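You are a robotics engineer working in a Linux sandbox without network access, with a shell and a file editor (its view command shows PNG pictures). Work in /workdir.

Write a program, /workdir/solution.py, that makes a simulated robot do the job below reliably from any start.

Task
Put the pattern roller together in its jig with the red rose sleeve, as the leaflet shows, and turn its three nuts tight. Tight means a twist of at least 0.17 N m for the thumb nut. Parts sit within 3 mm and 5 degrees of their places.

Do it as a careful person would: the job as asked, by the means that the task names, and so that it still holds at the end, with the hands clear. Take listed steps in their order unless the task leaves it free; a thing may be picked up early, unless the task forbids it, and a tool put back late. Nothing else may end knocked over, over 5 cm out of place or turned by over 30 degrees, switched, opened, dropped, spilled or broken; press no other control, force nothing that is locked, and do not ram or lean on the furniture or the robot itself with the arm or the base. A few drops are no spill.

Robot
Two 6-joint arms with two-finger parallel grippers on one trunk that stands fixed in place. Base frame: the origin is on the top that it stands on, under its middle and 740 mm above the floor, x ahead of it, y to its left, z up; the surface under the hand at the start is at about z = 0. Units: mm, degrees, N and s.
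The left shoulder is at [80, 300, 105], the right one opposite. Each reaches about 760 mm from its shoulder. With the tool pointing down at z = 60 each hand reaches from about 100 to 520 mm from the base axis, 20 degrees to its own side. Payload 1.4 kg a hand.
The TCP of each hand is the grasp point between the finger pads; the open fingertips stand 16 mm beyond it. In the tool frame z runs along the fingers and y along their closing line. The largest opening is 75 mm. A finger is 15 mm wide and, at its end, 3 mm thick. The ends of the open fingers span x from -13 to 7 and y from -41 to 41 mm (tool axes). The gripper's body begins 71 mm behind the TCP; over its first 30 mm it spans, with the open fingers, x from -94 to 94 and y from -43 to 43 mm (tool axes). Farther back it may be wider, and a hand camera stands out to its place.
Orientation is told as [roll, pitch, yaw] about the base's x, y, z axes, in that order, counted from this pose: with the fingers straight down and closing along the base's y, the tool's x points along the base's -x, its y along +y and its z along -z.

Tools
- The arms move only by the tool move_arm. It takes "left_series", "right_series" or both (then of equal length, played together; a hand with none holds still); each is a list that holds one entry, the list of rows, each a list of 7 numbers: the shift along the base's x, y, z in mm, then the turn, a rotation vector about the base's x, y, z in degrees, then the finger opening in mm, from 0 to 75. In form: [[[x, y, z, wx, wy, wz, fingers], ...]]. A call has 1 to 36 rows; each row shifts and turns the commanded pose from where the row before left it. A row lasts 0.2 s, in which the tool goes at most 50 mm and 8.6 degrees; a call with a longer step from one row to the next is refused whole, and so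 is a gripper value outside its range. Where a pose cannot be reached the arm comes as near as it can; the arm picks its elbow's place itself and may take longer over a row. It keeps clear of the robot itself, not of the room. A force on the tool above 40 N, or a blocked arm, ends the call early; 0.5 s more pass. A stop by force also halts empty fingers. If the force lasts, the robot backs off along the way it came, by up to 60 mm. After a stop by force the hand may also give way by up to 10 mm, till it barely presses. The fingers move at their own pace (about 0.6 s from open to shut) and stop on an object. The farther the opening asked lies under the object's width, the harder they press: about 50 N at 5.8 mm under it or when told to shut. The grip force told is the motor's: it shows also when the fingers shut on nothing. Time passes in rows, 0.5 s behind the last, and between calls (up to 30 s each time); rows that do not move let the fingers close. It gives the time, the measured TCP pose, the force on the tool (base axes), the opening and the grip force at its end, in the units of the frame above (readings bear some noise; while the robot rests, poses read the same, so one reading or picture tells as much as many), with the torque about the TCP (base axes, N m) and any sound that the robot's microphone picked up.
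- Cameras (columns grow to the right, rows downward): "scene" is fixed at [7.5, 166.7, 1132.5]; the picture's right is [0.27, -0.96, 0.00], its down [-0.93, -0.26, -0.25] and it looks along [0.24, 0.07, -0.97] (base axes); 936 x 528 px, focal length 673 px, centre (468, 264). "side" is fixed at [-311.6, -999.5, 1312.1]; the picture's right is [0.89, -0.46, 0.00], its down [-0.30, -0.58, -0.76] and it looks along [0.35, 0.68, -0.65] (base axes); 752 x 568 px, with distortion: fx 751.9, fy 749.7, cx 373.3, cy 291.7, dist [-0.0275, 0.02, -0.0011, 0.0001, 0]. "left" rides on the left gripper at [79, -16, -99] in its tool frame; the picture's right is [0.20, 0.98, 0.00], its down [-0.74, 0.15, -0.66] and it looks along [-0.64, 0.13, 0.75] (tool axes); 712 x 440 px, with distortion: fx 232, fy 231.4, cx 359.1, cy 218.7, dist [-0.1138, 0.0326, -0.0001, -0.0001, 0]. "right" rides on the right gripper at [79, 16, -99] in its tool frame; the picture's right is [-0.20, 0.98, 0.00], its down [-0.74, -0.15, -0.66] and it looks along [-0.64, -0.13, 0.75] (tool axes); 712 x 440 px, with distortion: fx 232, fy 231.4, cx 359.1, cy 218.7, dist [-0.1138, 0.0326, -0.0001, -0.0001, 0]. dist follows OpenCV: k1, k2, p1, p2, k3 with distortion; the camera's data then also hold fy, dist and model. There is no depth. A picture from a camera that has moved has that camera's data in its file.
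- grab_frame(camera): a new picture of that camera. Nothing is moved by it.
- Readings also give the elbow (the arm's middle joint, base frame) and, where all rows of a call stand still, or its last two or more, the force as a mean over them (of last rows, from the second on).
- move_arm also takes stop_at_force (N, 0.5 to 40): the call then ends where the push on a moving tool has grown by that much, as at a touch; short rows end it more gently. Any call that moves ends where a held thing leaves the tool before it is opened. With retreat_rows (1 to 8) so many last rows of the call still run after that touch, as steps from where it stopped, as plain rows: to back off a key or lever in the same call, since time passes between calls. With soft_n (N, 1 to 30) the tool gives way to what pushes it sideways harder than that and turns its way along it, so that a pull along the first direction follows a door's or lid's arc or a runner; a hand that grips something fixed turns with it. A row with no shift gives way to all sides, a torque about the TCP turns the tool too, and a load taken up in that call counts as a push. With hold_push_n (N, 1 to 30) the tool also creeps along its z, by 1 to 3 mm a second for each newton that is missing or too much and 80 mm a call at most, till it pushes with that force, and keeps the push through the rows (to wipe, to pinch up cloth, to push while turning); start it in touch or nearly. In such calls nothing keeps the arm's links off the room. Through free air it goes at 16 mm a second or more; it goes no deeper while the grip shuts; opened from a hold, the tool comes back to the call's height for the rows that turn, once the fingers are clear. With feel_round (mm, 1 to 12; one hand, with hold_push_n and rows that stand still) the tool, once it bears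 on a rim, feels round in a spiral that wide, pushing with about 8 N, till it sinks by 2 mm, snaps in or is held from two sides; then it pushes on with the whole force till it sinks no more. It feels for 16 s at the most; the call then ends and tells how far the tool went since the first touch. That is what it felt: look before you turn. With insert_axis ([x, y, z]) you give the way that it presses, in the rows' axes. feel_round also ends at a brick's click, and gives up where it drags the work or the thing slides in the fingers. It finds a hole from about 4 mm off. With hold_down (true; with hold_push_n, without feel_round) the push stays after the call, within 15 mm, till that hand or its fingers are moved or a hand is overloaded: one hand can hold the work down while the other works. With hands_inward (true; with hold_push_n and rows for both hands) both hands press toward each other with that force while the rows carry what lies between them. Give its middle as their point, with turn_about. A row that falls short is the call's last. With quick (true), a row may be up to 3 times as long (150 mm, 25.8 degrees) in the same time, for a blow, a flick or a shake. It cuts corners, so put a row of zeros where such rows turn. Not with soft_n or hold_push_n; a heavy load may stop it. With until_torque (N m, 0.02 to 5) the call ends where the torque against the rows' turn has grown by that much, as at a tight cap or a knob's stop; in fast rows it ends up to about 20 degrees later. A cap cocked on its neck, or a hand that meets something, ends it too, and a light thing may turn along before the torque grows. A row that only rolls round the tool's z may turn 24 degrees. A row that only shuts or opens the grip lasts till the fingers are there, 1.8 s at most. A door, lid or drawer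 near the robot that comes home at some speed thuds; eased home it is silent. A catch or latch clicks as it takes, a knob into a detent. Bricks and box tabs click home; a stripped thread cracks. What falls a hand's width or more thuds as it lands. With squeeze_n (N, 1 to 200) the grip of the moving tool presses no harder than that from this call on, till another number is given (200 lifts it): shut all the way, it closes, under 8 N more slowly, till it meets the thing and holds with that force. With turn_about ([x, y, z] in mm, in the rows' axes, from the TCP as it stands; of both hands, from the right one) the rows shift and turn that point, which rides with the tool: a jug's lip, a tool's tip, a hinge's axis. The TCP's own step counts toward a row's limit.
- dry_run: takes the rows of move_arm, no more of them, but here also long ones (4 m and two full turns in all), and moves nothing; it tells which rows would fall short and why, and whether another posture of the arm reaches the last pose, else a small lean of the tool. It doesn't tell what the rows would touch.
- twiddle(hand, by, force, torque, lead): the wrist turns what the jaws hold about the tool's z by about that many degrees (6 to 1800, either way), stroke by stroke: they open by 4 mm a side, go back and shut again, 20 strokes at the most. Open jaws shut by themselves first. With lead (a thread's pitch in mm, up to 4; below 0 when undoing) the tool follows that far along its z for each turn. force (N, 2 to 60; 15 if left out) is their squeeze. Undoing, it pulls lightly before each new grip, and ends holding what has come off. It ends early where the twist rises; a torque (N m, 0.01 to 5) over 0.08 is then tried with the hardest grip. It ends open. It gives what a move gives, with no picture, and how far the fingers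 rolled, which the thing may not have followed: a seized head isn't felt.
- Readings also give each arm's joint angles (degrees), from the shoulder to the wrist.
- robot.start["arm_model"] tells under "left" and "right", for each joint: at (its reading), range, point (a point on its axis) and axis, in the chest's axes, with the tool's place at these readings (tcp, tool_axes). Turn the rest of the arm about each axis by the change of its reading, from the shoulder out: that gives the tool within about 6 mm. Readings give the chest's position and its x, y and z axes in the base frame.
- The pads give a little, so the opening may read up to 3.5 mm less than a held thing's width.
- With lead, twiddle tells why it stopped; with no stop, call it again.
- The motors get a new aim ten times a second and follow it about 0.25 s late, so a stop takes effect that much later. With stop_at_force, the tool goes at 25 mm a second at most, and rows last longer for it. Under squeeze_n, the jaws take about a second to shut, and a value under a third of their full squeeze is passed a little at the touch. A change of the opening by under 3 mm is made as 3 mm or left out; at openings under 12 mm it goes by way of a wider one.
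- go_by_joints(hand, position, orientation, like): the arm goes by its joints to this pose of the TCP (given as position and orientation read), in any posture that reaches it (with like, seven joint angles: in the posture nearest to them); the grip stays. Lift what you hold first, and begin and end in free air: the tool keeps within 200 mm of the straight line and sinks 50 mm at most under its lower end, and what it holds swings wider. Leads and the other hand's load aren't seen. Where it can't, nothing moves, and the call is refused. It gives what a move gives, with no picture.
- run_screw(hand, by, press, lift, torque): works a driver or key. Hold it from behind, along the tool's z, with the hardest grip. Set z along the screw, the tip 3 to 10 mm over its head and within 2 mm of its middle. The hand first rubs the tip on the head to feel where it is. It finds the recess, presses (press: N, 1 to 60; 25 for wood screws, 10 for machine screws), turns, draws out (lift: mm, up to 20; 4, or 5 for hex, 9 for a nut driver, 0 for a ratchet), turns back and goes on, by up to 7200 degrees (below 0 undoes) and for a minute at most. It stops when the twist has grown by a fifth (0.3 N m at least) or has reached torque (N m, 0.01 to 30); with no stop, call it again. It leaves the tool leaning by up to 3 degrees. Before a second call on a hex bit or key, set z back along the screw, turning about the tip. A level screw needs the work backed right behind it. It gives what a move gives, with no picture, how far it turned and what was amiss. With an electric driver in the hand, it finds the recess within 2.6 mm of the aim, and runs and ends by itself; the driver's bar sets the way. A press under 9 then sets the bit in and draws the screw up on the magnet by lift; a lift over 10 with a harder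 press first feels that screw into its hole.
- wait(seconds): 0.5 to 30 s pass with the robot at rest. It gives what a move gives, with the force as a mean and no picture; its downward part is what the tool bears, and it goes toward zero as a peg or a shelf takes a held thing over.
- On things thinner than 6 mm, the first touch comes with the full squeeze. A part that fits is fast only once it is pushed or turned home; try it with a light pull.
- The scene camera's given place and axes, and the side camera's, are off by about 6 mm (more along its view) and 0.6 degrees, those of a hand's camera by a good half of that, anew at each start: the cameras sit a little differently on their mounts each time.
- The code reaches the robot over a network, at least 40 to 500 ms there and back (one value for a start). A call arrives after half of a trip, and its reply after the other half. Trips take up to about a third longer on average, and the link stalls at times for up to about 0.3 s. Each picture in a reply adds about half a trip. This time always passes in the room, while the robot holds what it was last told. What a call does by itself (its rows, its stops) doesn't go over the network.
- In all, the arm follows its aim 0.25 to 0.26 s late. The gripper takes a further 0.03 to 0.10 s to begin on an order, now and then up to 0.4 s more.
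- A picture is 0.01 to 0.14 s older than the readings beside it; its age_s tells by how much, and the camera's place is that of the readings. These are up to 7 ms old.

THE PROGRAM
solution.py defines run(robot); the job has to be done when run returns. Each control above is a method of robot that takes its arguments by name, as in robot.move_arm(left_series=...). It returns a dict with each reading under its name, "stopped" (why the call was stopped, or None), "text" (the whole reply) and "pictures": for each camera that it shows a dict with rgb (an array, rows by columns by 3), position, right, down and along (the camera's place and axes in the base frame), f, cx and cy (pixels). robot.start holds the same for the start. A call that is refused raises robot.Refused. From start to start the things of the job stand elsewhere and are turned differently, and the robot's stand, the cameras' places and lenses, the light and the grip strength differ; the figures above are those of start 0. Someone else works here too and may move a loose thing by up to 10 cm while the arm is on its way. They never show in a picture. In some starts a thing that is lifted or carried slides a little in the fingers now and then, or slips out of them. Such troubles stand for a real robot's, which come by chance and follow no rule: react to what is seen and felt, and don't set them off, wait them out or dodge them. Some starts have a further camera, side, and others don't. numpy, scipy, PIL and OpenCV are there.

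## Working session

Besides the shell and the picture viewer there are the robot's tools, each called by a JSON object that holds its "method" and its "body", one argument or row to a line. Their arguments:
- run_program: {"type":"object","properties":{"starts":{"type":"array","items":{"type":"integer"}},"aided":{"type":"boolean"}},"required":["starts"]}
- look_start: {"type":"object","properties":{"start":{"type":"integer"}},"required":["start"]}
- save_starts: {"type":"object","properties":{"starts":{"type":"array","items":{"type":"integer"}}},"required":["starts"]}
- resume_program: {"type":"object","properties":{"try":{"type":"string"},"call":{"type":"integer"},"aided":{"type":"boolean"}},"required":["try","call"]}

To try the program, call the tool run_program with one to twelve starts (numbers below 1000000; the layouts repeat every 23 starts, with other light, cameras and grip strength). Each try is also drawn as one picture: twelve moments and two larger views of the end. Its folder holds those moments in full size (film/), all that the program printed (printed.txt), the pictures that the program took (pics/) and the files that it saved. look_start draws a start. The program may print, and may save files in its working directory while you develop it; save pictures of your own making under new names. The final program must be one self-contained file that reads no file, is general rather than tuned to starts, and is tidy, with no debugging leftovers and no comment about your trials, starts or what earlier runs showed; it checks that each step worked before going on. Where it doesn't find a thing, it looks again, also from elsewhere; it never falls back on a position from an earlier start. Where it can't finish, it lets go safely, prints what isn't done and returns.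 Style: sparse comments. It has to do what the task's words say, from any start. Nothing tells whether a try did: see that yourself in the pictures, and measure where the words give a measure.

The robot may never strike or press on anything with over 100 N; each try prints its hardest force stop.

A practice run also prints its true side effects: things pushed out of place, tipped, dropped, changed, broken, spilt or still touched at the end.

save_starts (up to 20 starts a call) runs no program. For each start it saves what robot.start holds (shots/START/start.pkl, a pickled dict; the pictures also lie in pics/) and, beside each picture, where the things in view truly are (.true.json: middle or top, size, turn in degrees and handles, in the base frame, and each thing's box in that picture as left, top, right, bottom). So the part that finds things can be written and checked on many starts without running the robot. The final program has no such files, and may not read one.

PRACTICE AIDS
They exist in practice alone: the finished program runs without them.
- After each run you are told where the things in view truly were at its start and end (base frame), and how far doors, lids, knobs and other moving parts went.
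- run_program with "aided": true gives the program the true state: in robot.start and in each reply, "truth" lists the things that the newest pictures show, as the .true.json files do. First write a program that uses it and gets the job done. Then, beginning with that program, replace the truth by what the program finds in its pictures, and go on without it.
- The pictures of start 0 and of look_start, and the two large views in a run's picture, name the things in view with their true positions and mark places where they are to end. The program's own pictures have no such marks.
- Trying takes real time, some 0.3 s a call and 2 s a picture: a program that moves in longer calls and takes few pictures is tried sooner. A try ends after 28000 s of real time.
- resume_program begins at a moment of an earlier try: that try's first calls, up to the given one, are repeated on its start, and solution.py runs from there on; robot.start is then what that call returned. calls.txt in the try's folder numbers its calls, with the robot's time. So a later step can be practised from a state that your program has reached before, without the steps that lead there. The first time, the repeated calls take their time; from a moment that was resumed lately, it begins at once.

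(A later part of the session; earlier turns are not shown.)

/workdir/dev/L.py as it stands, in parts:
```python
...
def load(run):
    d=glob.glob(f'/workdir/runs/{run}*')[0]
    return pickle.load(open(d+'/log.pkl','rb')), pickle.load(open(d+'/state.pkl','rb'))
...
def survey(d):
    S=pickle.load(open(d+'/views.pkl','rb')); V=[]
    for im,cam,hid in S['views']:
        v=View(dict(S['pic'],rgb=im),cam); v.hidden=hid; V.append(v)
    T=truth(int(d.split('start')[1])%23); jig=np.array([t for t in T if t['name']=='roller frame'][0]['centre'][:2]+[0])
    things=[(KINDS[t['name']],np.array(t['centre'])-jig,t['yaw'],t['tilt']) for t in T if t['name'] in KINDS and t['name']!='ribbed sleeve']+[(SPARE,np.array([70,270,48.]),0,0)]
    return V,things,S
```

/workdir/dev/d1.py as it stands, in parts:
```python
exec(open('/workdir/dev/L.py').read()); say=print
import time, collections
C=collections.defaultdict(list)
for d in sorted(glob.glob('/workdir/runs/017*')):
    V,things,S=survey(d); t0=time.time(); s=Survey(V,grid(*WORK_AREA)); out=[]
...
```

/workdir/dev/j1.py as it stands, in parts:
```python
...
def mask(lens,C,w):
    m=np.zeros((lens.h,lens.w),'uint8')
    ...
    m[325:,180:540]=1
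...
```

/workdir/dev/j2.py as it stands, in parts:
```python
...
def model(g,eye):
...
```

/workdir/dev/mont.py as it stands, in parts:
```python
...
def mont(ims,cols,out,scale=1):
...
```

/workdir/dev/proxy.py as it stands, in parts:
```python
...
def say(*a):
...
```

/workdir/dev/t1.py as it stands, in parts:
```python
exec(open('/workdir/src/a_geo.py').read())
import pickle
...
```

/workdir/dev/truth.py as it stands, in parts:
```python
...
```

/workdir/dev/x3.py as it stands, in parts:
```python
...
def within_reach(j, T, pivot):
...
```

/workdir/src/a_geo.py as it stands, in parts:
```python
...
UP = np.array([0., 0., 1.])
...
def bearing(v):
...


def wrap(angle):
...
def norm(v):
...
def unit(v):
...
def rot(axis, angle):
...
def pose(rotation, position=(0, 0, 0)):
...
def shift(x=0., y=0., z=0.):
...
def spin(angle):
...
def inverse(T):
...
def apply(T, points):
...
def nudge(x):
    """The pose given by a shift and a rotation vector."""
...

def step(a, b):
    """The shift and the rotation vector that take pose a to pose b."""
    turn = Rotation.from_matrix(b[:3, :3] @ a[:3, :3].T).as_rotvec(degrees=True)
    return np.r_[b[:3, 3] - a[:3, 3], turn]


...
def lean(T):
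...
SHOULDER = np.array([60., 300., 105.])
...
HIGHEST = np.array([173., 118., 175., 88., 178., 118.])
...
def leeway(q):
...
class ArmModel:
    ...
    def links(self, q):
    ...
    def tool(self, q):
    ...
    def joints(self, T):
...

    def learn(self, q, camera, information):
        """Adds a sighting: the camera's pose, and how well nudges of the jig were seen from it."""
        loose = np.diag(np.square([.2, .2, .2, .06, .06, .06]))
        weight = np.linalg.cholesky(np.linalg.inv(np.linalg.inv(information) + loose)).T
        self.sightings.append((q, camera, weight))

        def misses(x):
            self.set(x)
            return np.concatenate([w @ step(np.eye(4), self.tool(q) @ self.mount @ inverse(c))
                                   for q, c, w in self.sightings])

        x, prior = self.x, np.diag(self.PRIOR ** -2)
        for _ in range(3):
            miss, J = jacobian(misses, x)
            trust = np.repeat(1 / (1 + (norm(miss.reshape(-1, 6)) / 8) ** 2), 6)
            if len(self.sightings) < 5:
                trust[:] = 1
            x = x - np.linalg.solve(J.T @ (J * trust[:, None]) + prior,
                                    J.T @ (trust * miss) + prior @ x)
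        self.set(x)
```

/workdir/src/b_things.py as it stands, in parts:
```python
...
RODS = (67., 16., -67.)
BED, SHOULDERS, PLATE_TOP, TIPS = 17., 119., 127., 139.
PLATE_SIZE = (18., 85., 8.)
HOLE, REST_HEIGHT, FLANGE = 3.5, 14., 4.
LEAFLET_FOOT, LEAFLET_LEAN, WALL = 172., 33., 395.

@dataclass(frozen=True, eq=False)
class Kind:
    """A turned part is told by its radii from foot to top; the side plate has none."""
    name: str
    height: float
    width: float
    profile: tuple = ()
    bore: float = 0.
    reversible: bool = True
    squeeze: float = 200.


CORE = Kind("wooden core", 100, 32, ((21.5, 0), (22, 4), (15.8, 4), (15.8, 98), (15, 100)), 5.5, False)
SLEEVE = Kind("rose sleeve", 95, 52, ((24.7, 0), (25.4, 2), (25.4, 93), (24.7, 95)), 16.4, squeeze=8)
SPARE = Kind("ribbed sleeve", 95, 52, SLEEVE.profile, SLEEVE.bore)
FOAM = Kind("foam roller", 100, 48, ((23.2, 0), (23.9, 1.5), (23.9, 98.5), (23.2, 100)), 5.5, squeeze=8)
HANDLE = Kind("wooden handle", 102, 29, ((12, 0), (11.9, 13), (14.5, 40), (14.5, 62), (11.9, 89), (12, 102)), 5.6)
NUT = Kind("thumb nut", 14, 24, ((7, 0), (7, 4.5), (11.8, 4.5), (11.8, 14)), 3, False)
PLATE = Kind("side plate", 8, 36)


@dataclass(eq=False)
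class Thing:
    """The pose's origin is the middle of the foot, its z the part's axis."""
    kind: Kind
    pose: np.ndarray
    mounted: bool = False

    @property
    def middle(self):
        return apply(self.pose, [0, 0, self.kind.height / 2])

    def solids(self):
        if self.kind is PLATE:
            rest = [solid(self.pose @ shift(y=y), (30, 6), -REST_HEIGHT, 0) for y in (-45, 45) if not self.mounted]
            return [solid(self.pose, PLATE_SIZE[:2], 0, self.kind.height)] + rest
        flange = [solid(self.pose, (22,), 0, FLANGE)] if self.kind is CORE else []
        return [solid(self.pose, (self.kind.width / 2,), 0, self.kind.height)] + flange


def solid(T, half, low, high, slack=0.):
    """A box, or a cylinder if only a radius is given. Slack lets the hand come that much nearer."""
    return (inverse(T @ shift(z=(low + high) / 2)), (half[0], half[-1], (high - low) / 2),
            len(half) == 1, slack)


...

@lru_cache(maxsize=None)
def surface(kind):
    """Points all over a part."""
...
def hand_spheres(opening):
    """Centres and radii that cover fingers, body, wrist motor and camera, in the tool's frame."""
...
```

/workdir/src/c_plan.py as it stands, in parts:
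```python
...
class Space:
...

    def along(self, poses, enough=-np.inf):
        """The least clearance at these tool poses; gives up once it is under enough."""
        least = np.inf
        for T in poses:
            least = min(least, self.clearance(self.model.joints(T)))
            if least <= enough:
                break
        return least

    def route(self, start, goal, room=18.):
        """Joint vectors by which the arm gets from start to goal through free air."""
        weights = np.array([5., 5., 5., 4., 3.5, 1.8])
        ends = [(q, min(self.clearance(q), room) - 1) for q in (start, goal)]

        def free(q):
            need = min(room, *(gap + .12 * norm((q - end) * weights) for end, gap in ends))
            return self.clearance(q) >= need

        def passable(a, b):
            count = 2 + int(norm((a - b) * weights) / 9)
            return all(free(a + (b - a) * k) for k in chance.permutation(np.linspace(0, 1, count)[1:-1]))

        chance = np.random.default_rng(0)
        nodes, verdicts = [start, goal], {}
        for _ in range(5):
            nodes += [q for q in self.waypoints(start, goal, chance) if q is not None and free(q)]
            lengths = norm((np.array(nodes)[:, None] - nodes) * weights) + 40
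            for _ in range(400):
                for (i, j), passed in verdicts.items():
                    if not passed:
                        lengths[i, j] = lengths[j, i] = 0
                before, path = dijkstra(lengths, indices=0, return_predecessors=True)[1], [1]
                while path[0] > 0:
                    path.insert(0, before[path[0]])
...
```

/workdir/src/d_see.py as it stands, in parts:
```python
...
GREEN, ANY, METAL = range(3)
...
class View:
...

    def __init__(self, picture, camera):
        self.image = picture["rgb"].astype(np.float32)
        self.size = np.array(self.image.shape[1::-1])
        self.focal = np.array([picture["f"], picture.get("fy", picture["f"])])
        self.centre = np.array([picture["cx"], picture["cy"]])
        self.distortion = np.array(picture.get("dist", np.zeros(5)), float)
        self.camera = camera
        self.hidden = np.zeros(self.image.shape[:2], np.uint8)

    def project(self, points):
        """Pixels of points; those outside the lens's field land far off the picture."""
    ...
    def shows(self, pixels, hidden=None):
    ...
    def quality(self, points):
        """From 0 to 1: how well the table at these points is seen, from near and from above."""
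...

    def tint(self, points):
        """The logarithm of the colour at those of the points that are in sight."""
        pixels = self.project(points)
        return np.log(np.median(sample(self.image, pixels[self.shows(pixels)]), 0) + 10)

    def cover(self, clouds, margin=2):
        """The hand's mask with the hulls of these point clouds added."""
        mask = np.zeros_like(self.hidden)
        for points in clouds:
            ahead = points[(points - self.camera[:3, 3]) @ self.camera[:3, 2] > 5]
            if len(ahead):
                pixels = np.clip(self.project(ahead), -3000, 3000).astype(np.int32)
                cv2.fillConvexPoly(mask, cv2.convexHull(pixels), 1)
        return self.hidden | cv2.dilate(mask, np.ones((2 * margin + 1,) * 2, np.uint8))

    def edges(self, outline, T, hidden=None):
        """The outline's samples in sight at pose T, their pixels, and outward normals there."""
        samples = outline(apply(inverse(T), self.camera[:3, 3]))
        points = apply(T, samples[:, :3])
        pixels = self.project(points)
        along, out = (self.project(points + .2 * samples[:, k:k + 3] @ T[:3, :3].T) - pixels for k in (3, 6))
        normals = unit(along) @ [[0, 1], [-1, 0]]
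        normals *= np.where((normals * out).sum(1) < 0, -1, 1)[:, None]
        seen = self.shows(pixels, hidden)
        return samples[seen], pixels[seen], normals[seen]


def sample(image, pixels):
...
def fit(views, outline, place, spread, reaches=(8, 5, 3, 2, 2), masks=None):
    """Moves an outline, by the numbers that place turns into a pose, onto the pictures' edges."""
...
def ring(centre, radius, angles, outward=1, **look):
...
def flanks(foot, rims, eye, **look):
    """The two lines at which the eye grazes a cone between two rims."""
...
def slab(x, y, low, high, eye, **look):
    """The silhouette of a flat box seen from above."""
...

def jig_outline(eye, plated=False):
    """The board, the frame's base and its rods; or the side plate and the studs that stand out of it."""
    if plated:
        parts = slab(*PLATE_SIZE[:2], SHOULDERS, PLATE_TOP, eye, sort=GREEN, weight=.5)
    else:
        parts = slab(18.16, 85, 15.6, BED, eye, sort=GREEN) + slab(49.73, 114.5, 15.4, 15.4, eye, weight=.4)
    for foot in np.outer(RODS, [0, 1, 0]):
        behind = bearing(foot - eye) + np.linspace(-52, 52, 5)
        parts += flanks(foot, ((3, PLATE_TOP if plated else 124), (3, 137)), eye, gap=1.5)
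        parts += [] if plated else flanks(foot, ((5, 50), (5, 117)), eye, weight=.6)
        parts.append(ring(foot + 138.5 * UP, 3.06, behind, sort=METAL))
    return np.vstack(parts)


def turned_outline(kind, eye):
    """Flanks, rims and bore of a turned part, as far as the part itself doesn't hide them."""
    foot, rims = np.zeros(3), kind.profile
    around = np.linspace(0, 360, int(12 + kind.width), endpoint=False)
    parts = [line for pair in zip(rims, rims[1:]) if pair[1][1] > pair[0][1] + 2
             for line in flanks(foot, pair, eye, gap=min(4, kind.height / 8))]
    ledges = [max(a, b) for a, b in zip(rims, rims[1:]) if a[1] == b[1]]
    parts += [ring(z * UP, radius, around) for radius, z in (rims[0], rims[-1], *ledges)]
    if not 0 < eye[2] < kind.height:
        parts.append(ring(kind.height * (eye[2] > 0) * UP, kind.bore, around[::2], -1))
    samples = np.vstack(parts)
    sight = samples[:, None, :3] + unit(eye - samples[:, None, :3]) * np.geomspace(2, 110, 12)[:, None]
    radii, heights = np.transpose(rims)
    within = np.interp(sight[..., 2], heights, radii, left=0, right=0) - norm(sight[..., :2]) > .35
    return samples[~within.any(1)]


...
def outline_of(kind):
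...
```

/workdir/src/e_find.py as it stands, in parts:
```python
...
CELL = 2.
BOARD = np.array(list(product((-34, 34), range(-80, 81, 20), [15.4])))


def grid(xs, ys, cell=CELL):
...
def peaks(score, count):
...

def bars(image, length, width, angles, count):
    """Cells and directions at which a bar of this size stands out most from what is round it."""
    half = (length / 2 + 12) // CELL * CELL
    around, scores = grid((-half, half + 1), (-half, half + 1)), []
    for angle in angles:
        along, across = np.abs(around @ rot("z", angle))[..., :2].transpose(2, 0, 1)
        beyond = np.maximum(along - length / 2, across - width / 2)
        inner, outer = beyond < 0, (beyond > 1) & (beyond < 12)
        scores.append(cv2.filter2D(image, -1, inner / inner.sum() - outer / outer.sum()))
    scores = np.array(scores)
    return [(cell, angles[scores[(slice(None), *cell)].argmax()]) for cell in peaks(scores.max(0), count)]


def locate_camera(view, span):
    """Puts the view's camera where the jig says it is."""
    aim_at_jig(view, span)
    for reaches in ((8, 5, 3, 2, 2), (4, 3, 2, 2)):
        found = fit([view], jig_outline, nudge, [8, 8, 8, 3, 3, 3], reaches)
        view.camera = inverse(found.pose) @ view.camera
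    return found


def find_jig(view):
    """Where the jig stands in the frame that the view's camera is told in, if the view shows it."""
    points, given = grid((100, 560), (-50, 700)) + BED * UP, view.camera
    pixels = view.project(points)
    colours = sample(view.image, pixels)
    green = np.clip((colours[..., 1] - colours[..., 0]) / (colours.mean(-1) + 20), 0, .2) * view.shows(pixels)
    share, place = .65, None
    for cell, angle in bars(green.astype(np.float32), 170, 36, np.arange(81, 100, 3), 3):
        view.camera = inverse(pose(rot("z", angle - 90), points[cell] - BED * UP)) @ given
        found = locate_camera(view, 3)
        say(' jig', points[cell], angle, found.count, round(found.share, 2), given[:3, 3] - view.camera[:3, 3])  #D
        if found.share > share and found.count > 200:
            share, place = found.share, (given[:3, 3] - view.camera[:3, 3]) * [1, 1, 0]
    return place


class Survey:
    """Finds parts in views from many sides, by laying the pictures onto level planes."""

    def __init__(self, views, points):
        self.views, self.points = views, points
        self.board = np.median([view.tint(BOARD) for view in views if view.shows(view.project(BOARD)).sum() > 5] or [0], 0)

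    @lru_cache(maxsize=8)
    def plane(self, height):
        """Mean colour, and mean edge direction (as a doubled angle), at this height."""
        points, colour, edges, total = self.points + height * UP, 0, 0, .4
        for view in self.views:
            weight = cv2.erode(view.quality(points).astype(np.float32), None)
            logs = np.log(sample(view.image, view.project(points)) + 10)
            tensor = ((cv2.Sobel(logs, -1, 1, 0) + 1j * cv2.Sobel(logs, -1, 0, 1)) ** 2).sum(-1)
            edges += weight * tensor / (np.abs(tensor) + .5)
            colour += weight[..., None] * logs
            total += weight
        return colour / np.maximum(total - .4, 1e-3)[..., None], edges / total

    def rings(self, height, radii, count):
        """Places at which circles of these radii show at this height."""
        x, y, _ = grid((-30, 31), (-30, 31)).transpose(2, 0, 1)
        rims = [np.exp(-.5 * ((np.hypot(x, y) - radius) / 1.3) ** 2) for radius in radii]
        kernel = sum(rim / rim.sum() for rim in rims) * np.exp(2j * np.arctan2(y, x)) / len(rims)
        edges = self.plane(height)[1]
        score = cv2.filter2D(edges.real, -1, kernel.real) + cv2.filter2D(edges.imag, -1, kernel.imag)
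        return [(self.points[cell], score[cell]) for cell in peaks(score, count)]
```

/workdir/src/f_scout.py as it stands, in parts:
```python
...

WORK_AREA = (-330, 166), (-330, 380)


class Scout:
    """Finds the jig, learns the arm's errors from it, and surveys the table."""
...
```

```bash
cd /workdir; grep -ho '"name": "short beading strip", "centre": [^]]*], "size": [^]]*], "yaw": [-0-9.]*' shots/0/pics/*.true.json shots/2/pics/*.true.json | sort -u | head -3; python3 - <<'E'
import re
s=open('src/b_things.py').read()
a=s.index('@dataclass(frozen=True'); b=s.index('def solid(')
s=s[:a]+'''@dataclass(frozen=True, eq=False)
class Kind:
    """Hue is red over green and blue over green, as logarithms. A profile gives radii from foot to top."""
    name: str
    height: float
    width: float
    hue: tuple
    profile: tuple = ()
    bore: float = 0.
    reversible: bool = False
    squeeze: float = 200.


CORE = Kind("wooden core", 100, 32, (.21, -.37), ((21.5, 0), (22, 4), (15.8, 4), (15.8, 98), (15, 100)), 5.5)
SLEEVE = Kind("rose sleeve", 95, 52, (.75, -.15), ((24.7, 0), (25.4, 2), (25.4, 93), (24.7, 95)), 16.4, True, 8)
SPARE = Kind("ribbed sleeve", 95, 52, (-.26, .23), SLEEVE.profile, SLEEVE.bore)
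FOAM = Kind("foam roller", 100, 48, (.22, -.8), ((23.2, 0), (23.9, 1.5), (23.9, 98.5), (23.2, 100)), 5.5, True, 8)
HANDLE = Kind("wooden handle", 102, 29, (.46, -.46),
              ((12, 0), (11.9, 13), (14.5, 40), (14.5, 62), (11.9, 89), (12, 102)), 5.6, True)
NUT = Kind("thumb nut", 14, 24, (.25, -.85), ((7, 0), (7, 4.5), (11.8, 4.5), (11.8, 14)), 3)
PLATE = Kind("side plate", 8, 36, (-.45, -.2))
KIT = (SLEEVE, SPARE, FOAM, CORE, HANDLE, PLATE, NUT, NUT, NUT)


@dataclass(eq=False)
class Thing:
    """The pose's origin is the middle of the foot, its z the part's axis."""
    kind: Kind
    pose: np.ndarray
    mounted: bool = False

    @property
    def middle(self):
        return apply(self.pose, [0, 0, self.kind.height / 2])

    @property
    def points(self):
        return apply(self.pose, surface(self.kind))

    @property
    def lying(self):
        return abs(self.pose[2, 2]) < .5

    def solids(self):
        if self.kind is PLATE:
            return [solid(self.pose, PLATE_SIZE[:2], 0, self.kind.height)]
        flange = [solid(self.pose, (22,), 0, FLANGE)] if self.kind is CORE else []
        return [solid(self.pose, (self.kind.width / 2,), 0, self.kind.height)] + flange


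def resting(kind, tip=0.):
    """The pose of a part that rests on the table, tipped by this angle, its middle over the origin."""
    T = pose(rot("y", tip + (3.8 if tip == 90 and kind is CORE else 0))) @ shift(z=-kind.height / 2)
    return shift(z=-apply(T, surface(kind))[:, 2].min()) @ T


'''+s[b:]
a=s.index('def solid('); b=s.index('@lru_cache(maxsize=None)\ndef surface')
s=s[:a]+'''def solid(T, half, low, high):
    """A box, or a cylinder if only a radius is given."""
    return inverse(T @ shift(z=(low + high) / 2)), (half[0], half[-1], (high - low) / 2), len(half) == 1


def fixtures(model):
    """The jig with its frame, the leaflet, the wall, the next job's trim, the robot's stand and other arm."""
    leaflet = pose(rot("y", LEAFLET_LEAN), (LEAFLET_FOOT, 0, 0)) @ shift(x=100)
    return ([solid(np.eye(4), (50, 115), 0, BED), solid(leaflet, (100, 1000), 0, 330),
             solid(shift(y=WALL + 100), (2000, 100), 0, 2000),
             solid(shift(92, -384), (50, 100), 0, 20), solid(shift(-50, -397), (56, 100), 0, 16),
             solid(model.frame, (60,), 0, 1200), solid(model.frame @ shift(400, -300), (400, 130), 0, 500)]
            + [solid(shift(y=y), (r,), BED, top) for y in RODS for r, top in ((5, SHOULDERS), (3, TIPS))])


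'''+s[b:]
open('src/b_things.py','w').write(s)

s=open('src/c_plan.py').read()
a=s.index('    def __init__'); b=s.index('    def along(')
s=s[:a]+'''    def __init__(self, model, solids, opening, load=np.zeros((0, 3)), floor=0.):
        self.model, self.floor = model, floor
        frames, self.half, self.round = map(np.array, zip(*fixtures(model), *solids))
        self.axes, self.origins = frames[:, :3, :3], frames[:, :3, 3:]
        self.hand = hand_spheres(round(opening))
        self.spheres = np.vstack([self.hand, np.c_[load, np.zeros(len(load))]])

    def distances(self, points):
        local = np.abs(self.axes @ points.T + self.origins)
        local[self.round, 0] = np.hypot(local[self.round, 0], local[self.round, 1])
        local[self.round, 1] = -np.inf
        beyond = local - self.half[:, :, None]
        return (np.sqrt((np.maximum(beyond, 0) ** 2).sum(1)) + np.minimum(beyond.max(1), 0)).min(0)

    def lowest(self, T, spheres):
        return (apply(T, spheres[:, :3])[:, 2] - spheres[:, 3]).min()

    def clearance(self, q):
        if leeway(q) < 1:
            return -np.inf
        T, (shoulder, elbow, wrist, _) = self.model.links(q)
        height = self.lowest(T, self.hand) - self.floor
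        if height < 0:
            return height
        points, radii = apply(T, self.spheres[:, :3]), self.spheres[:, 3]
        limb = np.vstack([np.linspace(elbow, wrist, 5), np.linspace(shoulder, elbow, 5)[1:]])
        gaps = self.distances(np.vstack([points, limb])) - np.r_[radii, [42] * len(limb)]
        foot = self.model.shoulder * [1, 1, 0]
        own = np.vstack([np.linspace(foot, foot + 60 * UP, 4), np.linspace(shoulder, elbow, 12)])
        apart = norm(points[:, None] - own) - np.r_[[38] * 4, 48, [42] * 11]
        return min(gaps.min(), (apart.min(1) - radii).min(), height if self.floor else 3 * height)

'''+s[b:]
s=s.replace('''        """Joint vectors by which the arm gets from start to goal through free air."""''','''        """Joint vectors by which the arm gets from start to goal; over all loose things if it can."""''')
s=s.replace('''
        def free(q):
            need = min(room, *(gap + .12 * norm((q - end) * weights) for end, gap in ends))
            return self.clearance(q) >= need
''','''        bases = [(T[:2, 3], self.lowest(T, self.spheres)) for T in map(self.model.tool, (start, goal))]

        def free(q):
            T = self.model.tool(q)
            height = min(cruise, *(low - 25 + 1.5 * norm(T[:2, 3] - place) for place, low in bases))
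            need = min(room, *(gap + .12 * norm((q - end) * weights) for end, gap in ends))
            return self.lowest(T, self.spheres) > height and self.clearance(q) >= need
''')
s=s.replace('''        for _ in range(5):
            nodes +=''','''        for cruise in (112, 112, 112, 10, 10, 10):
            verdicts = {leg: passed for leg, passed in verdicts.items() if passed or cruise > 10}
            nodes +=''')
open('src/c_plan.py','w').write(s)

s=open('src/d_see.py').read()
a=s.index('    def tint('); b=s.index('    def cover(')
s=s[:a]+s[b:]
s=s.replace('''    def edges(self''','''    def mask(self, thing, things):
        """What hides a thing: the hand, and all that stands in front of it."""
        eye = self.camera[:3, 3]
        return self.cover([other.points for other in things if other is not thing
                           and other.points[:, 2].max() > thing.middle[2]
                           and norm(other.middle - eye) < norm(thing.middle - eye)])

    def edges(self''')
a=s.index('def jig_outline'); b=s.index('def turned_outline')
s=s[:a]+'''def jig_outline(eye):
    """The board, the frame's base and its rods."""
    parts = slab(18.16, 85, 15.6, BED, eye, sort=GREEN) + slab(49.73, 114.5, 15.4, 15.4, eye, weight=.4)
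    for foot in np.outer(RODS, [0, 1, 0]):
        parts += flanks(foot, ((3, 124), (3, 137)), eye, gap=1.5) + flanks(foot, ((5, 50), (5, 117)), eye, weight=.6)
        parts.append(ring(foot + 138.5 * UP, 3.06, bearing(foot - eye) + np.linspace(-52, 52, 5), sort=METAL))
    return np.vstack(parts)


def stud_outline(eye):
    """Where the green of the side plate ends at a stud that stands out of it."""
    samples = np.vstack(flanks(np.zeros(3), ((3, PLATE_TOP + 3), (3, TIPS - .5)), eye, gap=1., sort=GREEN)
                        + [ring(138.5 * UP, 3.06, bearing(-eye) + np.linspace(-70, 70, 11), sort=GREEN)])
    samples[:, 6:9] *= -1
    return samples


'''+s[b:]
open('src/d_see.py','w').write(s)

s=open('src/e_find.py').read()
s=s.replace("BOARD = np.array(list(product((-34, 34), range(-80, 81, 20), [15.4])))\n","WORK_AREA = (-330, 180), (-400, 390)\nTABLE_HUE = (.22, -.28)\n")
s=s[:s.index('class Survey')]+'''def hue(logs):
    return logs[..., [0, 2]] - logs[..., 1:2]


def refit(thing, view, hidden, reach=6.):
    """Fits a part that rests on something anew, near where it is thought to be."""
    outline, T = outline_of(thing.kind), thing.pose
    offsets = sorted(product(np.arange(-reach, reach + .1, 1.5), repeat=2), key=norm)
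    T = likeliest(view, outline, [shift(x, y) @ T for x, y in offsets], hidden)
    middle = apply(T, [0, 0, thing.kind.height / 2])
    swivel = 4 if thing.kind is PLATE or thing.lying else .01
    return fit([view], outline, lambda x: shift(*x[:3]) @ about(middle, UP * x[3]) @ T,
               [3, 3, 1, swivel], (4, 3, 2, 2), [hidden])


class Survey:
    """Finds loose parts in views from many sides, by laying the pictures onto level planes."""

    def __init__(self, views, known):
        self.views, self.things = views, list(known)
        self.points, self.planes = grid(*WORK_AREA), {}

    def plane(self, height):
        """Mean colour (as logarithms) and mean edge direction (as a doubled angle) at this height."""
        if height not in self.planes:
            points, colour, edges, total = self.points + height * UP, 0, 0, 1e-3
            for view in self.views:
                weight = cv2.erode(view.quality(points).astype(np.float32), None)
                logs = np.log(sample(view.image, view.project(points)) + 10)
                tensor = ((cv2.Sobel(logs, -1, 1, 0) + 1j * cv2.Sobel(logs, -1, 0, 1)) ** 2).sum(-1)
                edges += weight * tensor / (np.abs(tensor) + .5)
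                colour += weight[..., None] * logs
                total += weight
            colour = colour / total[..., None]
            colour[total < .1] = np.median(colour[total > .1], 0)
            self.planes[height] = colour, edges / (total + .3)
        return self.planes[height]

    def standing(self, kind, floor=0.):
        """A standing part shows as two circles at the height of its top."""
        x, y, _ = grid((-30, 31), (-30, 31)).transpose(2, 0, 1)
        rims = [np.exp(-.5 * ((np.hypot(x, y) - radius) / 1.3) ** 2) for radius in (kind.profile[-1][0], kind.bore)]
        kernel = sum(rim / rim.sum() for rim in rims) * np.exp(2j * np.arctan2(y, x)) / 2
        edges = self.plane(floor + kind.height)[1]
        score = cv2.filter2D(edges.real, -1, kernel.real) + cv2.filter2D(edges.imag, -1, kernel.imag)
        return [(Thing(kind, shift(*self.points[cell] + floor * UP)), score[cell]) for cell in peaks(score, 8)]

    def stretched(self, kind, T, count):
        """A part that lies with its length along x at pose T shows as a bar of its colour."""
        length, width = (2 * PLATE_SIZE[1], kind.width) if kind is PLATE else (kind.height, kind.width)
        colour = self.plane(round(Thing(kind, T).middle[2] / 8) * 8)[0]
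        likeness = hue(colour) @ np.subtract(kind.hue, TABLE_HUE) + .1 * (kind is CORE) * colour[..., 1]
        return [Thing(kind, pose(rot("z", angle + end), self.points[cell]) @ T)
                for cell, angle in bars(likeness.astype(np.float32), length, width, np.arange(0, 180, 6), count)
                for end in ((0,) if kind.reversible or kind is PLATE else (0, 180))]

    def plausible(self, thing):
        """Has it the right colour, and room to be there?"""
        taken = [other.points for other in self.things if other.points[:, 2].min() < thing.points[:, 2].max()]
        inner = thing.middle + .6 * (thing.points - thing.middle)
        if any(norm(inner[:, None, :2] - points[:, :2]).min() < 6 for points in taken):
            return False
        if abs(thing.middle[0]) < 45 and abs(thing.middle[1]) < 110 and thing.points[:, 2].min() < 15:
            return False
        colours = [sample(view.image, pixels[view.shows(pixels)]) for view in self.nearest(thing, 6)
                   for pixels in [view.project(inner)] if view.shows(pixels).any()]
        if not colours:
            return False
        off = (np.median(hue(np.log(np.vstack(colours) + 10)), 0) - thing.kind.hue) * [1, .55]
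        say('   hue', thing.kind.name, thing.middle, off.round(2).tolist())  #D
        return norm(off) < (.16 if thing.kind in (CORE, HANDLE) else .26)

    def nearest(self, thing, count):
        return sorted(self.views, key=lambda view: -view.quality(thing.middle))[:count]

    def rated(self, thing):
        """The part as fitted in the best views of it, and how much of its outline they show."""
        fits = [refit(thing, view, view.mask(thing, self.things), 3) for view in self.nearest(thing, 5)]
        fits = sorted(fits, key=lambda found: -found.count)[:3]
        say('   rated', thing.kind.name, thing.middle, round(lean(thing.pose)), [round(f.share, 2) for f in fits])  #D
        return Thing(thing.kind, fits[0].pose), np.mean([found.share for found in fits])

    def likeliest(self, things):
        rated = [self.rated(thing) for thing in things if self.plausible(thing)]
        thing, share = max(rated, key=lambda pair: pair[1], default=(None, 0))
        return thing if share > .5 else None

    def find_plate(self):
        plate = self.likeliest(thing for height in (REST_HEIGHT, 0)
                               for thing in self.stretched(PLATE, pose(rot("z", 90), height * UP), 3))
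        if plate:
            holes = apply(plate.pose, [[0, RODS[1], PLATE.height], [0, -RODS[1], PLATE.height]])
            light = sum(np.log(sample(view.image, pixels)[:, 1] + 10) * view.shows(pixels).all()
                        for view in self.nearest(plate, 6) for pixels in [view.project(holes)])
            say('   holes', light)  #D
            plate.pose = plate.pose @ spin(180 * (light[0] > light[1]))
        return plate

    def find_standing(self, kind):
        if kind is PLATE:
            return self.find_plate()
        thing = next((thing for thing, score in self.standing(kind) if score > .4 and self.plausible(thing)), None)
        if thing and kind is NUT:
            upturned = Thing(NUT, thing.pose @ resting(NUT, 180))
            return upturned if self.rated(upturned)[1] > self.rated(thing)[1] + .05 else thing
        return thing

    def find_fallen(self, kind):
        guesses = [] if kind is PLATE else self.stretched(kind, resting(kind, 90), 6)
        if kind is NUT:
            guesses += [Thing(NUT, thing.pose @ resting(NUT, tip)) for floor in (0, BED - 1.6)
                        for thing, score in self.standing(NUT, floor) if score > .25 for tip in (0, 180)]
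        return self.likeliest(guesses)

    def find(self, kinds):
        """Adds one thing for each of the kinds; gives back the kinds that it didn't find."""
        for search in (self.find_standing, self.find_fallen):
            missing = []
            for kind in kinds:
                thing = search(kind)
                self.things += [thing] if thing else []
                missing += [] if thing else [kind]
            kinds = missing
        return kinds

'''
open('src/e_find.py','w').write(s)
s=open('src/a_geo.py').read()
s=s.replace('''def step(a, b):''','''def about(pivot, turn):
    """The turn by a rotation vector about a point."""
    return nudge(np.r_[pivot, turn]) @ shift(*-pivot)


def step(a, b):''')
s=s.replace('''    def learn(self''','''    def within_reach(self, T, pivot):
        """The least turn about the pivot that swings the fingers out till the wrist can take pose T."""
        axis = np.cross(unit((pivot - self.shoulder) * [1, 1, 0]), UP)
        for angle in np.arange(0, 30, .5):
            q = self.joints(about(pivot, angle * axis) @ T)
            if q is not None and q[3] < HIGHEST[3] - 1.5:
                break
        return about(pivot, angle * axis)

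    def learn(self''')
open('src/a_geo.py','w').write(s)
s=open('src/f_scout.py').read()
s=s.replace('WORK_AREA = (-330, 166), (-330, 380)\n\n\n','')
open('src/f_scout.py','w').write(s)
E
cat > dev/d2.py <<'E'
exec(open('/workdir/dev/L.py').read())
import time
log=[]; say=lambda *a: log.append(' '.join(map(str,a)))
for d in sorted(glob.glob('/workdir/runs/017*')):
  V0,things,S=survey(d)
  for V in (V0,V0[10:]+V0[3:9:3]):
    t0=time.time(); log.clear(); s=Survey(V,[]); miss=s.find(KIT); out=[]
    for t in s.things:
        k,c,yaw,tilt=min((x for x in things if x[0] is t.kind),key=lambda x:norm(x[1]-t.middle)); e=norm(c-t.middle)
        out.append(f'{e:.0f}'+(f'({wrap(bearing(t.pose[:,0])-yaw-90):.0f})' if k is PLATE else f'[{lean(t.pose):.0f}]' if lean(t.pose)>1 else ''))
    print(d[-7:],len(V),' '.join(out),[k.name for k in miss],round(time.time()-t0,1),[l[9:] for l in log if 'holes' in l], ' '.join(l.split(']')[1].strip()[:8] for l in log if 'rated thumb' in l))
    if len(sys.argv)>1 and d.endswith('start'+sys.argv[1]): print('\n'.join(log))
E
python3 dev/d2.py
```

```text
_start0 16 1 0 2 0 1 1(-0) 1 1 1 [] 2.9 ['[24.15 19.38]'] 180 [np. 0 [np.fl 180 [np. 0 [np.fl 180 [np. 0 [np.fl
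_start0 8 1 0 2 0 1 2(-1) 1 1 1 [] 1.9 ['[14.11 11.96]'] 180 [np. 0 [np.fl 180 [np. 0 [np.fl 180 [np. 0 [np.fl
_start1 16 1 0 1 1 1 1(-0) 1 1 116[90] [] 4.0 ['[29.48 23.07]'] 180 [np. 0 [np.fl 180 [np. 0 [np.fl 90 [np.f 90 [np.f 90 [np.f 90 [np.f 90 [np.f 90 [np.f 180 [np. 0 [np.fl 180 [np.
_start1 8 1 0 1 1 1 2(-0) 1 1 161[90] [] 2.6 ['[14.7  12.58]'] 180 [np. 0 [np.fl 180 [np. 0 [np.fl 90 [np.f 90 [0.0, 90 [np.f 90 [np.f 90 [np.f 90 [np.f
start10 15 2 2 1 1 1 2(0) 0 1 2 [] 2.7 ['[23.64 20.48]'] 180 [np. 0 [np.fl 180 [np. 0 [np.fl 180 [np. 0 [np.fl
start10 7 2 2 1 2 1 2(0) 1 2 0 [] 1.6 ['[9.43 8.51]'] 180 [np. 0 [np.fl 180 [np. 0 [np.fl 180 [np. 0 [np.fl
start13 15 0 0 1 0 1 0(-0) 1 1 1 [] 2.7 ['[28.99 23.52]'] 180 [np. 0 [np.fl 180 [np. 0 [np.fl 180 [np. 0 [np.fl
start13 7 0 2 1 0 1 3(-0) 1 1 1 [] 1.6 ['[14.66 12.43]'] 180 [np. 0 [np.fl 180 [np. 0 [np.fl 180 [np. 0 [np.fl
start16 15 2 2 1 0 0 1(-0) 0 1 1 [] 2.8 ['[24.66 18.69]'] 180 [np. 0 [np.fl 180 [np. 0 [np.fl 180 [np. 0 [np.fl
start16 7 2 1 0 0 1(-0) 2 1 137[180] ['rose sleeve'] 3.0 ['[9.81 6.95]'] 180 [np. 0 [np.fl 180 [np. 0 [np.fl 90 [np.f 90 [np.f 90 [np.f 90 [0.0, 90 [0.0, 90 [np.f 90 [np.f 0 [np.fl 180 [np. 0 [np.fl 180 [np. 0 [np.fl 180 [np. 180 [np. 0 [np.fl 180 [np.
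start17 16 1 0 0 1 1 0(-0) 0 1 0 [] 2.8 ['[29.85 25.95]'] 180 [np. 0 [np.fl 180 [np. 0 [np.fl 180 [np. 0 [np.fl
start17 8 1 2 2 1 1 2(-0) 0 1 0 [] 1.8 ['[9.85 9.18]'] 180 [np. 0 [np.fl 180 [np. 0 [np.fl 180 [np. 0 [np.fl
_start2 16 0 0 2 1 1(-0) 0 1 1 ['wooden handle'] 2.9 ['[29.51 23.22]'] 180 [np. 0 [np.fl 180 [np. 0 [np.fl 180 [np. 0 [np.fl
_start2 8 0 2 2 1 2(-1) 0 1 1 ['wooden handle'] 2.0 ['[9.77 7.24]'] 180 [np. 0 [np.fl 180 [np. 0 [np.fl 180 [np. 0 [np.fl
start20 16 1 2 1 1 1 1(0) 1 0 1 [] 2.8 ['[19.48 15.91]'] 180 [np. 0 [np.fl 180 [np. 0 [np.fl 180 [np. 0 [np.fl
start20 8 1 2 1 1 1 2(0) 1 2 1 [] 1.7 ['[4.83 3.89]'] 180 [np. 0 [np.fl 180 [np. 0 [np.fl 180 [np. 0 [np.fl
start22 15 1 0 1 1 0 2(-0) 1 1 2 [] 2.7 ['[27.74 22.47]'] 180 [np. 0 [np.fl 180 [np. 0 [np.fl 180 [np. 0 [np.fl
start22 7 1 0 1 1 0 1(-0) 1 1 65[90] [] 2.7 ['[18.4  14.67]'] 180 [np. 0 [np.fl 180 [np. 0 [np.fl 90 [np.f 90 [np.f 90 [np.f 90 [np.f 90 [np.f 90 [np.f 90 [np.f 90 [np.f 0 [np.fl 180 [np. 0 [np.fl 180 [np. 0 [np.fl 180 [np.
_start5 15 2 0 2 1 1 2(0) 1 1 1 [] 2.7 ['[23.95 18.15]'] 180 [np. 0 [np.fl 180 [np. 0 [np.fl 180 [np. 0 [np.fl
_start5 7 2 2 2 1 1 2(0) 1 1 1 [] 1.6 ['[14.51 11.28]'] 180 [np. 0 [np.fl 180 [np. 0 [np.fl 180 [np. 0 [np.fl
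_start6 15 1 0 1 1 2 1(1) 1 1 1 [] 2.6 ['[24.89 19.44]'] 180 [np. 0 [np.fl 180 [np. 0 [np.fl 180 [np. 0 [np.fl
_start6 7 1 0 1 1 2 23(1) 1 1 2 [] 1.6 ['[9.64 9.28]'] 180 [np. 0 [np.fl 180 [np. 0 [np.fl 180 [np. 0 [np.fl
_start7 15 2 0 1 1 1 1(-0) 1 0 1 [] 2.6 ['[24.14 18.28]'] 180 [np. 0 [np.fl 180 [np. 0 [np.fl 180 [np. 0 [np.fl
_start7 7 2 2 1 1 1(-0) 1 2 0 ['foam roller'] 2.0 ['[14.38 11.5 ]'] 180 [np. 0 [np.fl 180 [np. 0 [np.fl 180 [np. 0 [np.fl
```

```bash
cd /workdir; sed -i 's/\[round(f.share, 2) for f in fits\]/np.array([f.share for f in fits]), [f.count for f in fits]/' src/e_find.py; cat > dev/d3.py <<'E'
exec(open('/workdir/dev/L.py').read()); say=print
V,things,S=survey('/workdir/runs/017_start1'); s=Survey(V,[]); print([(t.middle,round(float(sc),2)) for t,sc in s.standing(NUT)][:4],[t[1] for t in things if t[0] is NUT]); 
for t,_ in s.standing(NUT)[:3]: s.plausible(t); s.rated(t); s.rated(Thing(NUT,t.pose@resting(NUT,180)))
s.things=[t for t,_ in s.standing(NUT)[:3]]; say=lambda *a: a[0]=='   rated' and max(a[4])>.6 and print(*a); s.find_fallen(NUT); say=print
ims=[np.clip((np.exp(s.plane(14)[0])-10)*1.4,0,255).astype('uint8')[...,::-1]]
V,things,S=survey('/workdir/runs/017_start2'); s=Survey(V,[]); print([t for t in things if t[0] is HANDLE][0][1:]); s.find_fallen(HANDLE)
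ims.append(np.clip((np.exp(s.plane(16)[0])-10)*1.4,0,255).astype('uint8')[...,::-1])
mont(ims,2,'/workdir/pics/t.png',2)
E
python3 dev/d3.py | cut -c1-250
```

```text
[(array([ -82., -106.,    7.]), 0.76), (array([ -74., -208.,    7.]), 0.68), (array([-206., -196.,    7.]), 0.68), (array([-38., 104.,   7.]), 0.37)] [array([ -82., -107.,    7.]), array([-205., -197.,    7.]), array([ -75., -208.,    7.])]
   hue thumb nut [ -82. -106.    7.] [0.03, -0.06]
   rated thumb nut [ -82. -106.    7.] 0 [0.97 0.95 0.92] [84, 82, 79]
   rated thumb nut [ -82. -106.    7.] 180 [0.64 0.61 0.55] [82, 78, 70]
   hue thumb nut [ -74. -208.    7.] [0.01, -0.05]
   rated thumb nut [ -74. -208.    7.] 0 [1.   0.97 0.94] [86, 83, 81]
   rated thumb nut [ -74. -208.    7.] 180 [0.67 0.6  0.58] [86, 77, 74]
   hue thumb nut [-206. -196.    7.] [-0.15, 0.25]
   rated thumb nut [-206. -196.    7.] 0 [0.98 0.92 0.9 ] [98, 79, 77]
   rated thumb nut [-206. -196.    7.] 180 [0.8  0.6  0.58] [103, 77, 74]
   rated thumb nut [  -8.  -356.    11.8] 90 [0.74 0.67 0.62] [83, 73, 70]
   rated thumb nut [  -8.  -356.    11.8] 90 [0.66 0.64 0.64] [81, 78, 77]
   rated thumb nut [  -8.  -304.    11.8] 90 [0.9  0.75 0.7 ] [103, 84, 78]
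   rated thumb nut [  -8.  -304.    11.8] 90 [0.82 0.73 0.83] [99, 89, 74]
   rated thumb nut [ -94.  -360.    11.8] 90 [0.67 0.64 0.58] [72, 72, 64]
   rated thumb nut [ -94.  -360.    11.8] 90 [0.62 0.57 0.54] [76, 69, 66]
   rated thumb nut [-100. -300.    7.] 0 [0.66 0.58 0.56] [57, 50, 48]
   rated thumb nut [-100. -300.    7.] 180 [0.69 0.6  0.55] [88, 77, 70]
(array([-106., -270.,   14.]), -19.0, 90)
   hue wooden handle [ 136.  -144.    14.5] [-0.23, 0.07]
   hue wooden handle [ 176.  -174.    14.5] [-0.24, 0.1]
   hue wooden handle [  66.  -152.    14.5] [-0.26, 0.11]
```

View /workdir/pics/t.png

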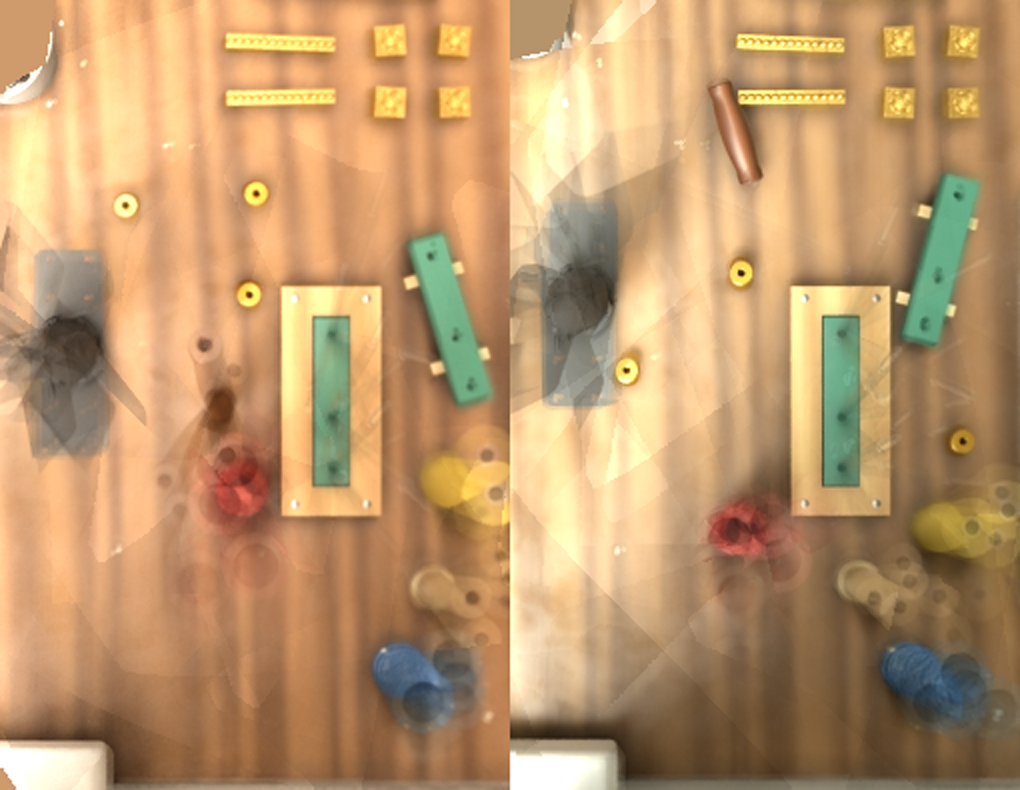

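```bash
cd /workdir; python3 - <<'E'
s=open('src/e_find.py').read()
a=s.index('def bars('); b=s.index('def locate_camera')
s=s[:a]+'''def outside_bar(length, width, angle):
    """A square of cells that tell how far outside of a bar they lie."""
    half = (length / 2 + 14) // CELL * CELL
    along, across, _ = np.abs(grid((-half, half + 1), (-half, half + 1)) @ rot("z", angle)).transpose(2, 0, 1)
    return np.maximum(along - length / 2, across - width / 2)


def rim_match(edges, beyond, blur):
    """How well edges, given as doubled angles, follow a shape's rim if it is laid on each cell."""
    down, across = np.gradient(beyond)
    rim = np.exp(-.5 * (beyond / blur) ** 2)
    kernel = rim / rim.sum() * np.exp(2j * np.arctan2(down, across))
    return cv2.filter2D(edges.real, -1, kernel.real) + cv2.filter2D(edges.imag, -1, kernel.imag)


'''+s[b:]
s=s.replace('''    share, place = .65, None
    for cell, angle in bars(green.astype(np.float32), 170, 36, np.arange(81, 100, 3), 3):
        view.camera = inverse(pose(rot("z", angle - 90), points[cell] - BED * UP)) @ given
''','''    beyond = outside_bar(170, 36, 90)
    inner, outer = beyond < 0, (beyond > 2) & (beyond < 14)
    share, place = .65, None
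    for cell in peaks(cv2.filter2D(green, -1, inner / inner.sum() - outer / outer.sum()), 4):
        view.camera = shift(*BED * UP - points[cell]) @ given
''').replace("found = locate_camera(view, 3)\n        say(' jig', points[cell], angle,","found = locate_camera(view, 6)\n        say(' jig', points[cell],")
a=s.index('        x, y, _ = grid((-30, 31)'); b=s.index('    def plausible')
s=s[:a]+'''        edges, radii = self.plane(floor + kind.height)[1], norm(grid((-30, 31), (-30, 31)))
        score = sum(rim_match(edges, radii - radius, 1.3) for radius in (kind.profile[-1][0], kind.bore)) / 2
        return [(Thing(kind, shift(*self.points[cell] + floor * UP)), score[cell]) for cell in peaks(score, 8)]

    def stretched(self, kind, T, count):
        """A part that lies with its length along x at pose T shows as a bar of its colour."""
        length, height = (2 * PLATE_SIZE[1], T[2, 3] + 7) if kind is PLATE else (kind.height, kind.width / 2)
        (colour, edges), angles = self.plane(round(height)), np.arange(0, 180, 5)
        scores = np.array([rim_match(edges, outside_bar(length, kind.width, angle), 2) for angle in angles])
        unlike = norm((cv2.blur(hue(colour), (7, 7)) - kind.hue) * [1, .55])
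        return [Thing(kind, pose(rot("z", angles[scores[(slice(None), *cell)].argmax()] + end), self.points[cell]) @ T)
                for cell in peaks(scores.max(0) - np.clip(unlike - .1, 0, .4), count)
                for end in ((0,) if kind.reversible or kind is PLATE else (0, 180))]

'''+s[b:]
s=s.replace("TABLE_HUE = (.22, -.28)\n","")
s=s.replace("return norm(off) < (.16 if thing.kind in (CORE, HANDLE) else .26)","return norm(off) < {CORE: .16, HANDLE: .17, NUT: .4}.get(thing.kind, .3)")
s=s.replace('''        if abs(thing.middle[0]) < 45 and abs(thing.middle[1]) < 110 and thing.points[:, 2].min() < 15:
            return False
''','''        if distances(FURNITURE, thing.middle[None])[0] < 3:
            return False
''')
s=s.replace("return thing if share > .5 else None","return thing if thing and share > (.7 if thing.kind is NUT else .55) else None")
s=s.replace('''        thing = next((thing for thing, score in self.standing(kind) if score > .4 and self.plausible(thing)), None)
        if thing and kind is NUT:
            upturned = Thing(NUT, thing.pose @ resting(NUT, 180))
            return upturned if self.rated(upturned)[1] > self.rated(thing)[1] + .05 else thing
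        return thing
''','''        things = (thing for thing, score in self.standing(kind) if score > .38 and self.plausible(thing))
        if kind is NUT:
            things = (self.likeliest([thing, Thing(NUT, thing.pose @ resting(NUT, 180))]) for thing in things)
        return next(filter(None, things), None)
''')
s=s.replace("resting(kind, 90), 6)","resting(kind, 90), 8)")
open('src/e_find.py','w').write(s)

s=open('src/b_things.py').read()
a=s.index('def fixtures('); b=s.index('@lru_cache(maxsize=None)\ndef surface')
s=s[:a]+'''def distances(solids, points):
    """How far each point is from the nearest of the solids."""
    frames, half, rounded = solids
    local = np.abs(frames[:, :3, :3] @ points.T + frames[:, :3, 3:])
    local[rounded, 0] = np.hypot(local[rounded, 0], local[rounded, 1])
    local[rounded, 1] = -np.inf
    beyond = local - half[:, :, None]
    return (np.sqrt((np.maximum(beyond, 0) ** 2).sum(1)) + np.minimum(beyond.max(1), 0)).min(0)


def packed(solids):
    return [np.array(column) for column in zip(*solids)]


# The jig and its rods, the leaflet, the wall and its sill, and the trim laid out for another job.
FURNITURE = ([solid(np.eye(4), (50, 115), 0, BED)]
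             + [solid(shift(y=y), (r,), BED, top) for y in RODS for r, top in ((5, SHOULDERS), (3, TIPS))]
             + [solid(pose(rot("y", LEAFLET_LEAN), (LEAFLET_FOOT, 0, 0)) @ shift(x=100), (100, 1000), 0, 330),
                solid(shift(y=WALL + 100), (2000, 100), 0, 2000), solid(shift(-420, WALL), (198, 55), 0, 30),
                solid(shift(92, -384), (50, 100), 0, 20), solid(shift(-50, -397), (54, 100), 0, 16)])


def robot_solids(frame):
    """The robot's mast, the plate under its left arm, and its right arm."""
    return [solid(frame, (60,), 0, 1200), solid(frame @ shift(*SHOULDER[:2]), (37, 103), -20, 6),
            solid(frame @ shift(400, -300), (400, 130), 0, 500)]


'''+s[b:]
s=s.replace("HOLE, REST_HEIGHT, FLANGE = 3.5, 14., 4.","HOLE, REST_HEIGHT, FLANGE, PITCH = 3.5, 14., 4., 1.")
open('src/b_things.py','w').write(s)
s=open('src/e_find.py').read()
s=s.replace("distances(FURNITURE, thing","distances(packed(FURNITURE), thing")
open('src/e_find.py','w').write(s)
s=open('src/c_plan.py').read()
s=s.replace('''        frames, self.half, self.round = map(np.array, zip(*fixtures(model), *solids))
        self.axes, self.origins = frames[:, :3, :3], frames[:, :3, 3:]
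''','''        self.solids = packed(FURNITURE + robot_solids(model.frame) + solids)
''')
a=s.index('    def distances('); b=s.index('    def lowest(')
s=s[:a]+s[b:]
s=s.replace("gaps = self.distances(np.vstack","gaps = distances(self.solids, np.vstack")
open('src/c_plan.py','w').write(s)
E
sed -i "s/, ' '.join(l.split(']')\[1\].strip()\[:8\] for l in log if 'rated thumb' in l))/)/" dev/d2.py; python3 dev/d2.py | cut -c1-120
cat > dev/d4.py <<'E'
exec(open('/workdir/dev/L.py').read()); say=lambda *a:0
for d in sorted(glob.glob('/workdir/runs/017*')):
    L=pickle.load(open(d+'/log.pkl','rb')); v=view([o for o in L if o['call']=='grab_frame'][0]); print(d[-7:],find_jig(v),end=' ')
E
python3 dev/d4.py
```

```text
_start0 16 1 0 2 0 1 1(-1) 1 2 1 [] 4.4 ['[24.15 19.38]']
_start0 8 1 0 2 0 1 2(-0) 1 1 1 [] 2.8 ['[14.11 11.93]']
_start1 16 1 0 1 1 1 1(-0) 2 1 0 [] 3.7 ['[29.48 23.07]']
_start1 8 1 0 1 1 1 2(-0) 1 1 1 [] 2.7 ['[14.7  12.58]']
start10 15 2 2 1 1 1 2(0) 1 1 2 [] 3.9 ['[23.64 20.45]']
start10 7 2 2 1 2 1 2(0) 0 0 ['thumb nut'] 3.9 ['[9.43 8.47]']
start13 15 0 0 1 0 1 0(-0) 0 0 1 [] 3.6 ['[28.99 23.53]']
start13 7 0 2 1 0 1 3(-0) 1 1 ['thumb nut'] 3.9 ['[14.66 12.42]']
start16 15 2 2 1 0 0 1(-0) 1 0 1 [] 3.9 ['[24.66 18.69]']
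start16 7 2 1 0 0 1(-0) ['rose sleeve', 'thumb nut', 'thumb nut', 'thumb nut'] 8.3 ['[9.81 6.95]']
start17 16 1 0 0 1 1 0(-0) 1 1 0 [] 3.3 ['[29.85 25.96]']
start17 8 1 2 2 1 1 2(-0) 0 1 2 [] 2.6 ['[9.85 9.18]']
_start2 16 0 0 2 1 1(-0) 1 0 1 ['wooden handle'] 4.1 ['[29.51 23.22]']
_start2 8 0 2 2 1 2(-1) 2 1 1 ['wooden handle'] 2.9 ['[9.77 7.19]']
start20 16 1 2 1 1 1 1(0) 2 2 2 [] 3.7 ['[19.48 15.89]']
start20 8 1 2 1 1 1 2(0) 2 2 1 [] 2.5 ['[4.83 3.89]']
start22 15 1 0 1 1 0 2(-0) 1 1 1 [] 3.7 ['[27.74 22.42]']
start22 7 1 0 1 1 0 1(-0) 1 1 ['thumb nut'] 3.6 ['[18.4  14.61]']
_start5 15 2 0 2 1 1 2(0) 1 1 1 [] 3.6 ['[23.95 18.18]']
_start5 7 2 2 2 1 1 2(0) 1 1 ['thumb nut'] 3.7 ['[14.51 11.29]']
_start6 15 1 0 1 1 2 1(1) 1 1 1 [] 3.7 ['[24.89 19.45]']
_start6 7 1 0 1 1 2 2(0) 1 0 1 [] 2.7 ['[9.62 7.53]']
_start7 15 2 0 1 1 1 1(-0) 0 0 1 [] 4.0 ['[24.14 18.28]']
_start7 7 2 2 1 1 1(-0) 1 0 ['foam roller', 'thumb nut'] 4.5 ['[14.38 11.5 ]']Traceback (most recent call last):
  File "/workdir/dev/d4.py", line 3, in <module>
    L=pickle.load(open(d+'/log.pkl','rb')); v=view([o for o in L if o['call']=='grab_frame'][0]); print(d[-7:],find_jig(v),end=' ')
                  ~~~~^^^^^^^^^^^^^^^^^^^
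FileNotFoundError: [Errno 2] No such file or directory: '/workdir/runs/017_start0/log.pkl'
```

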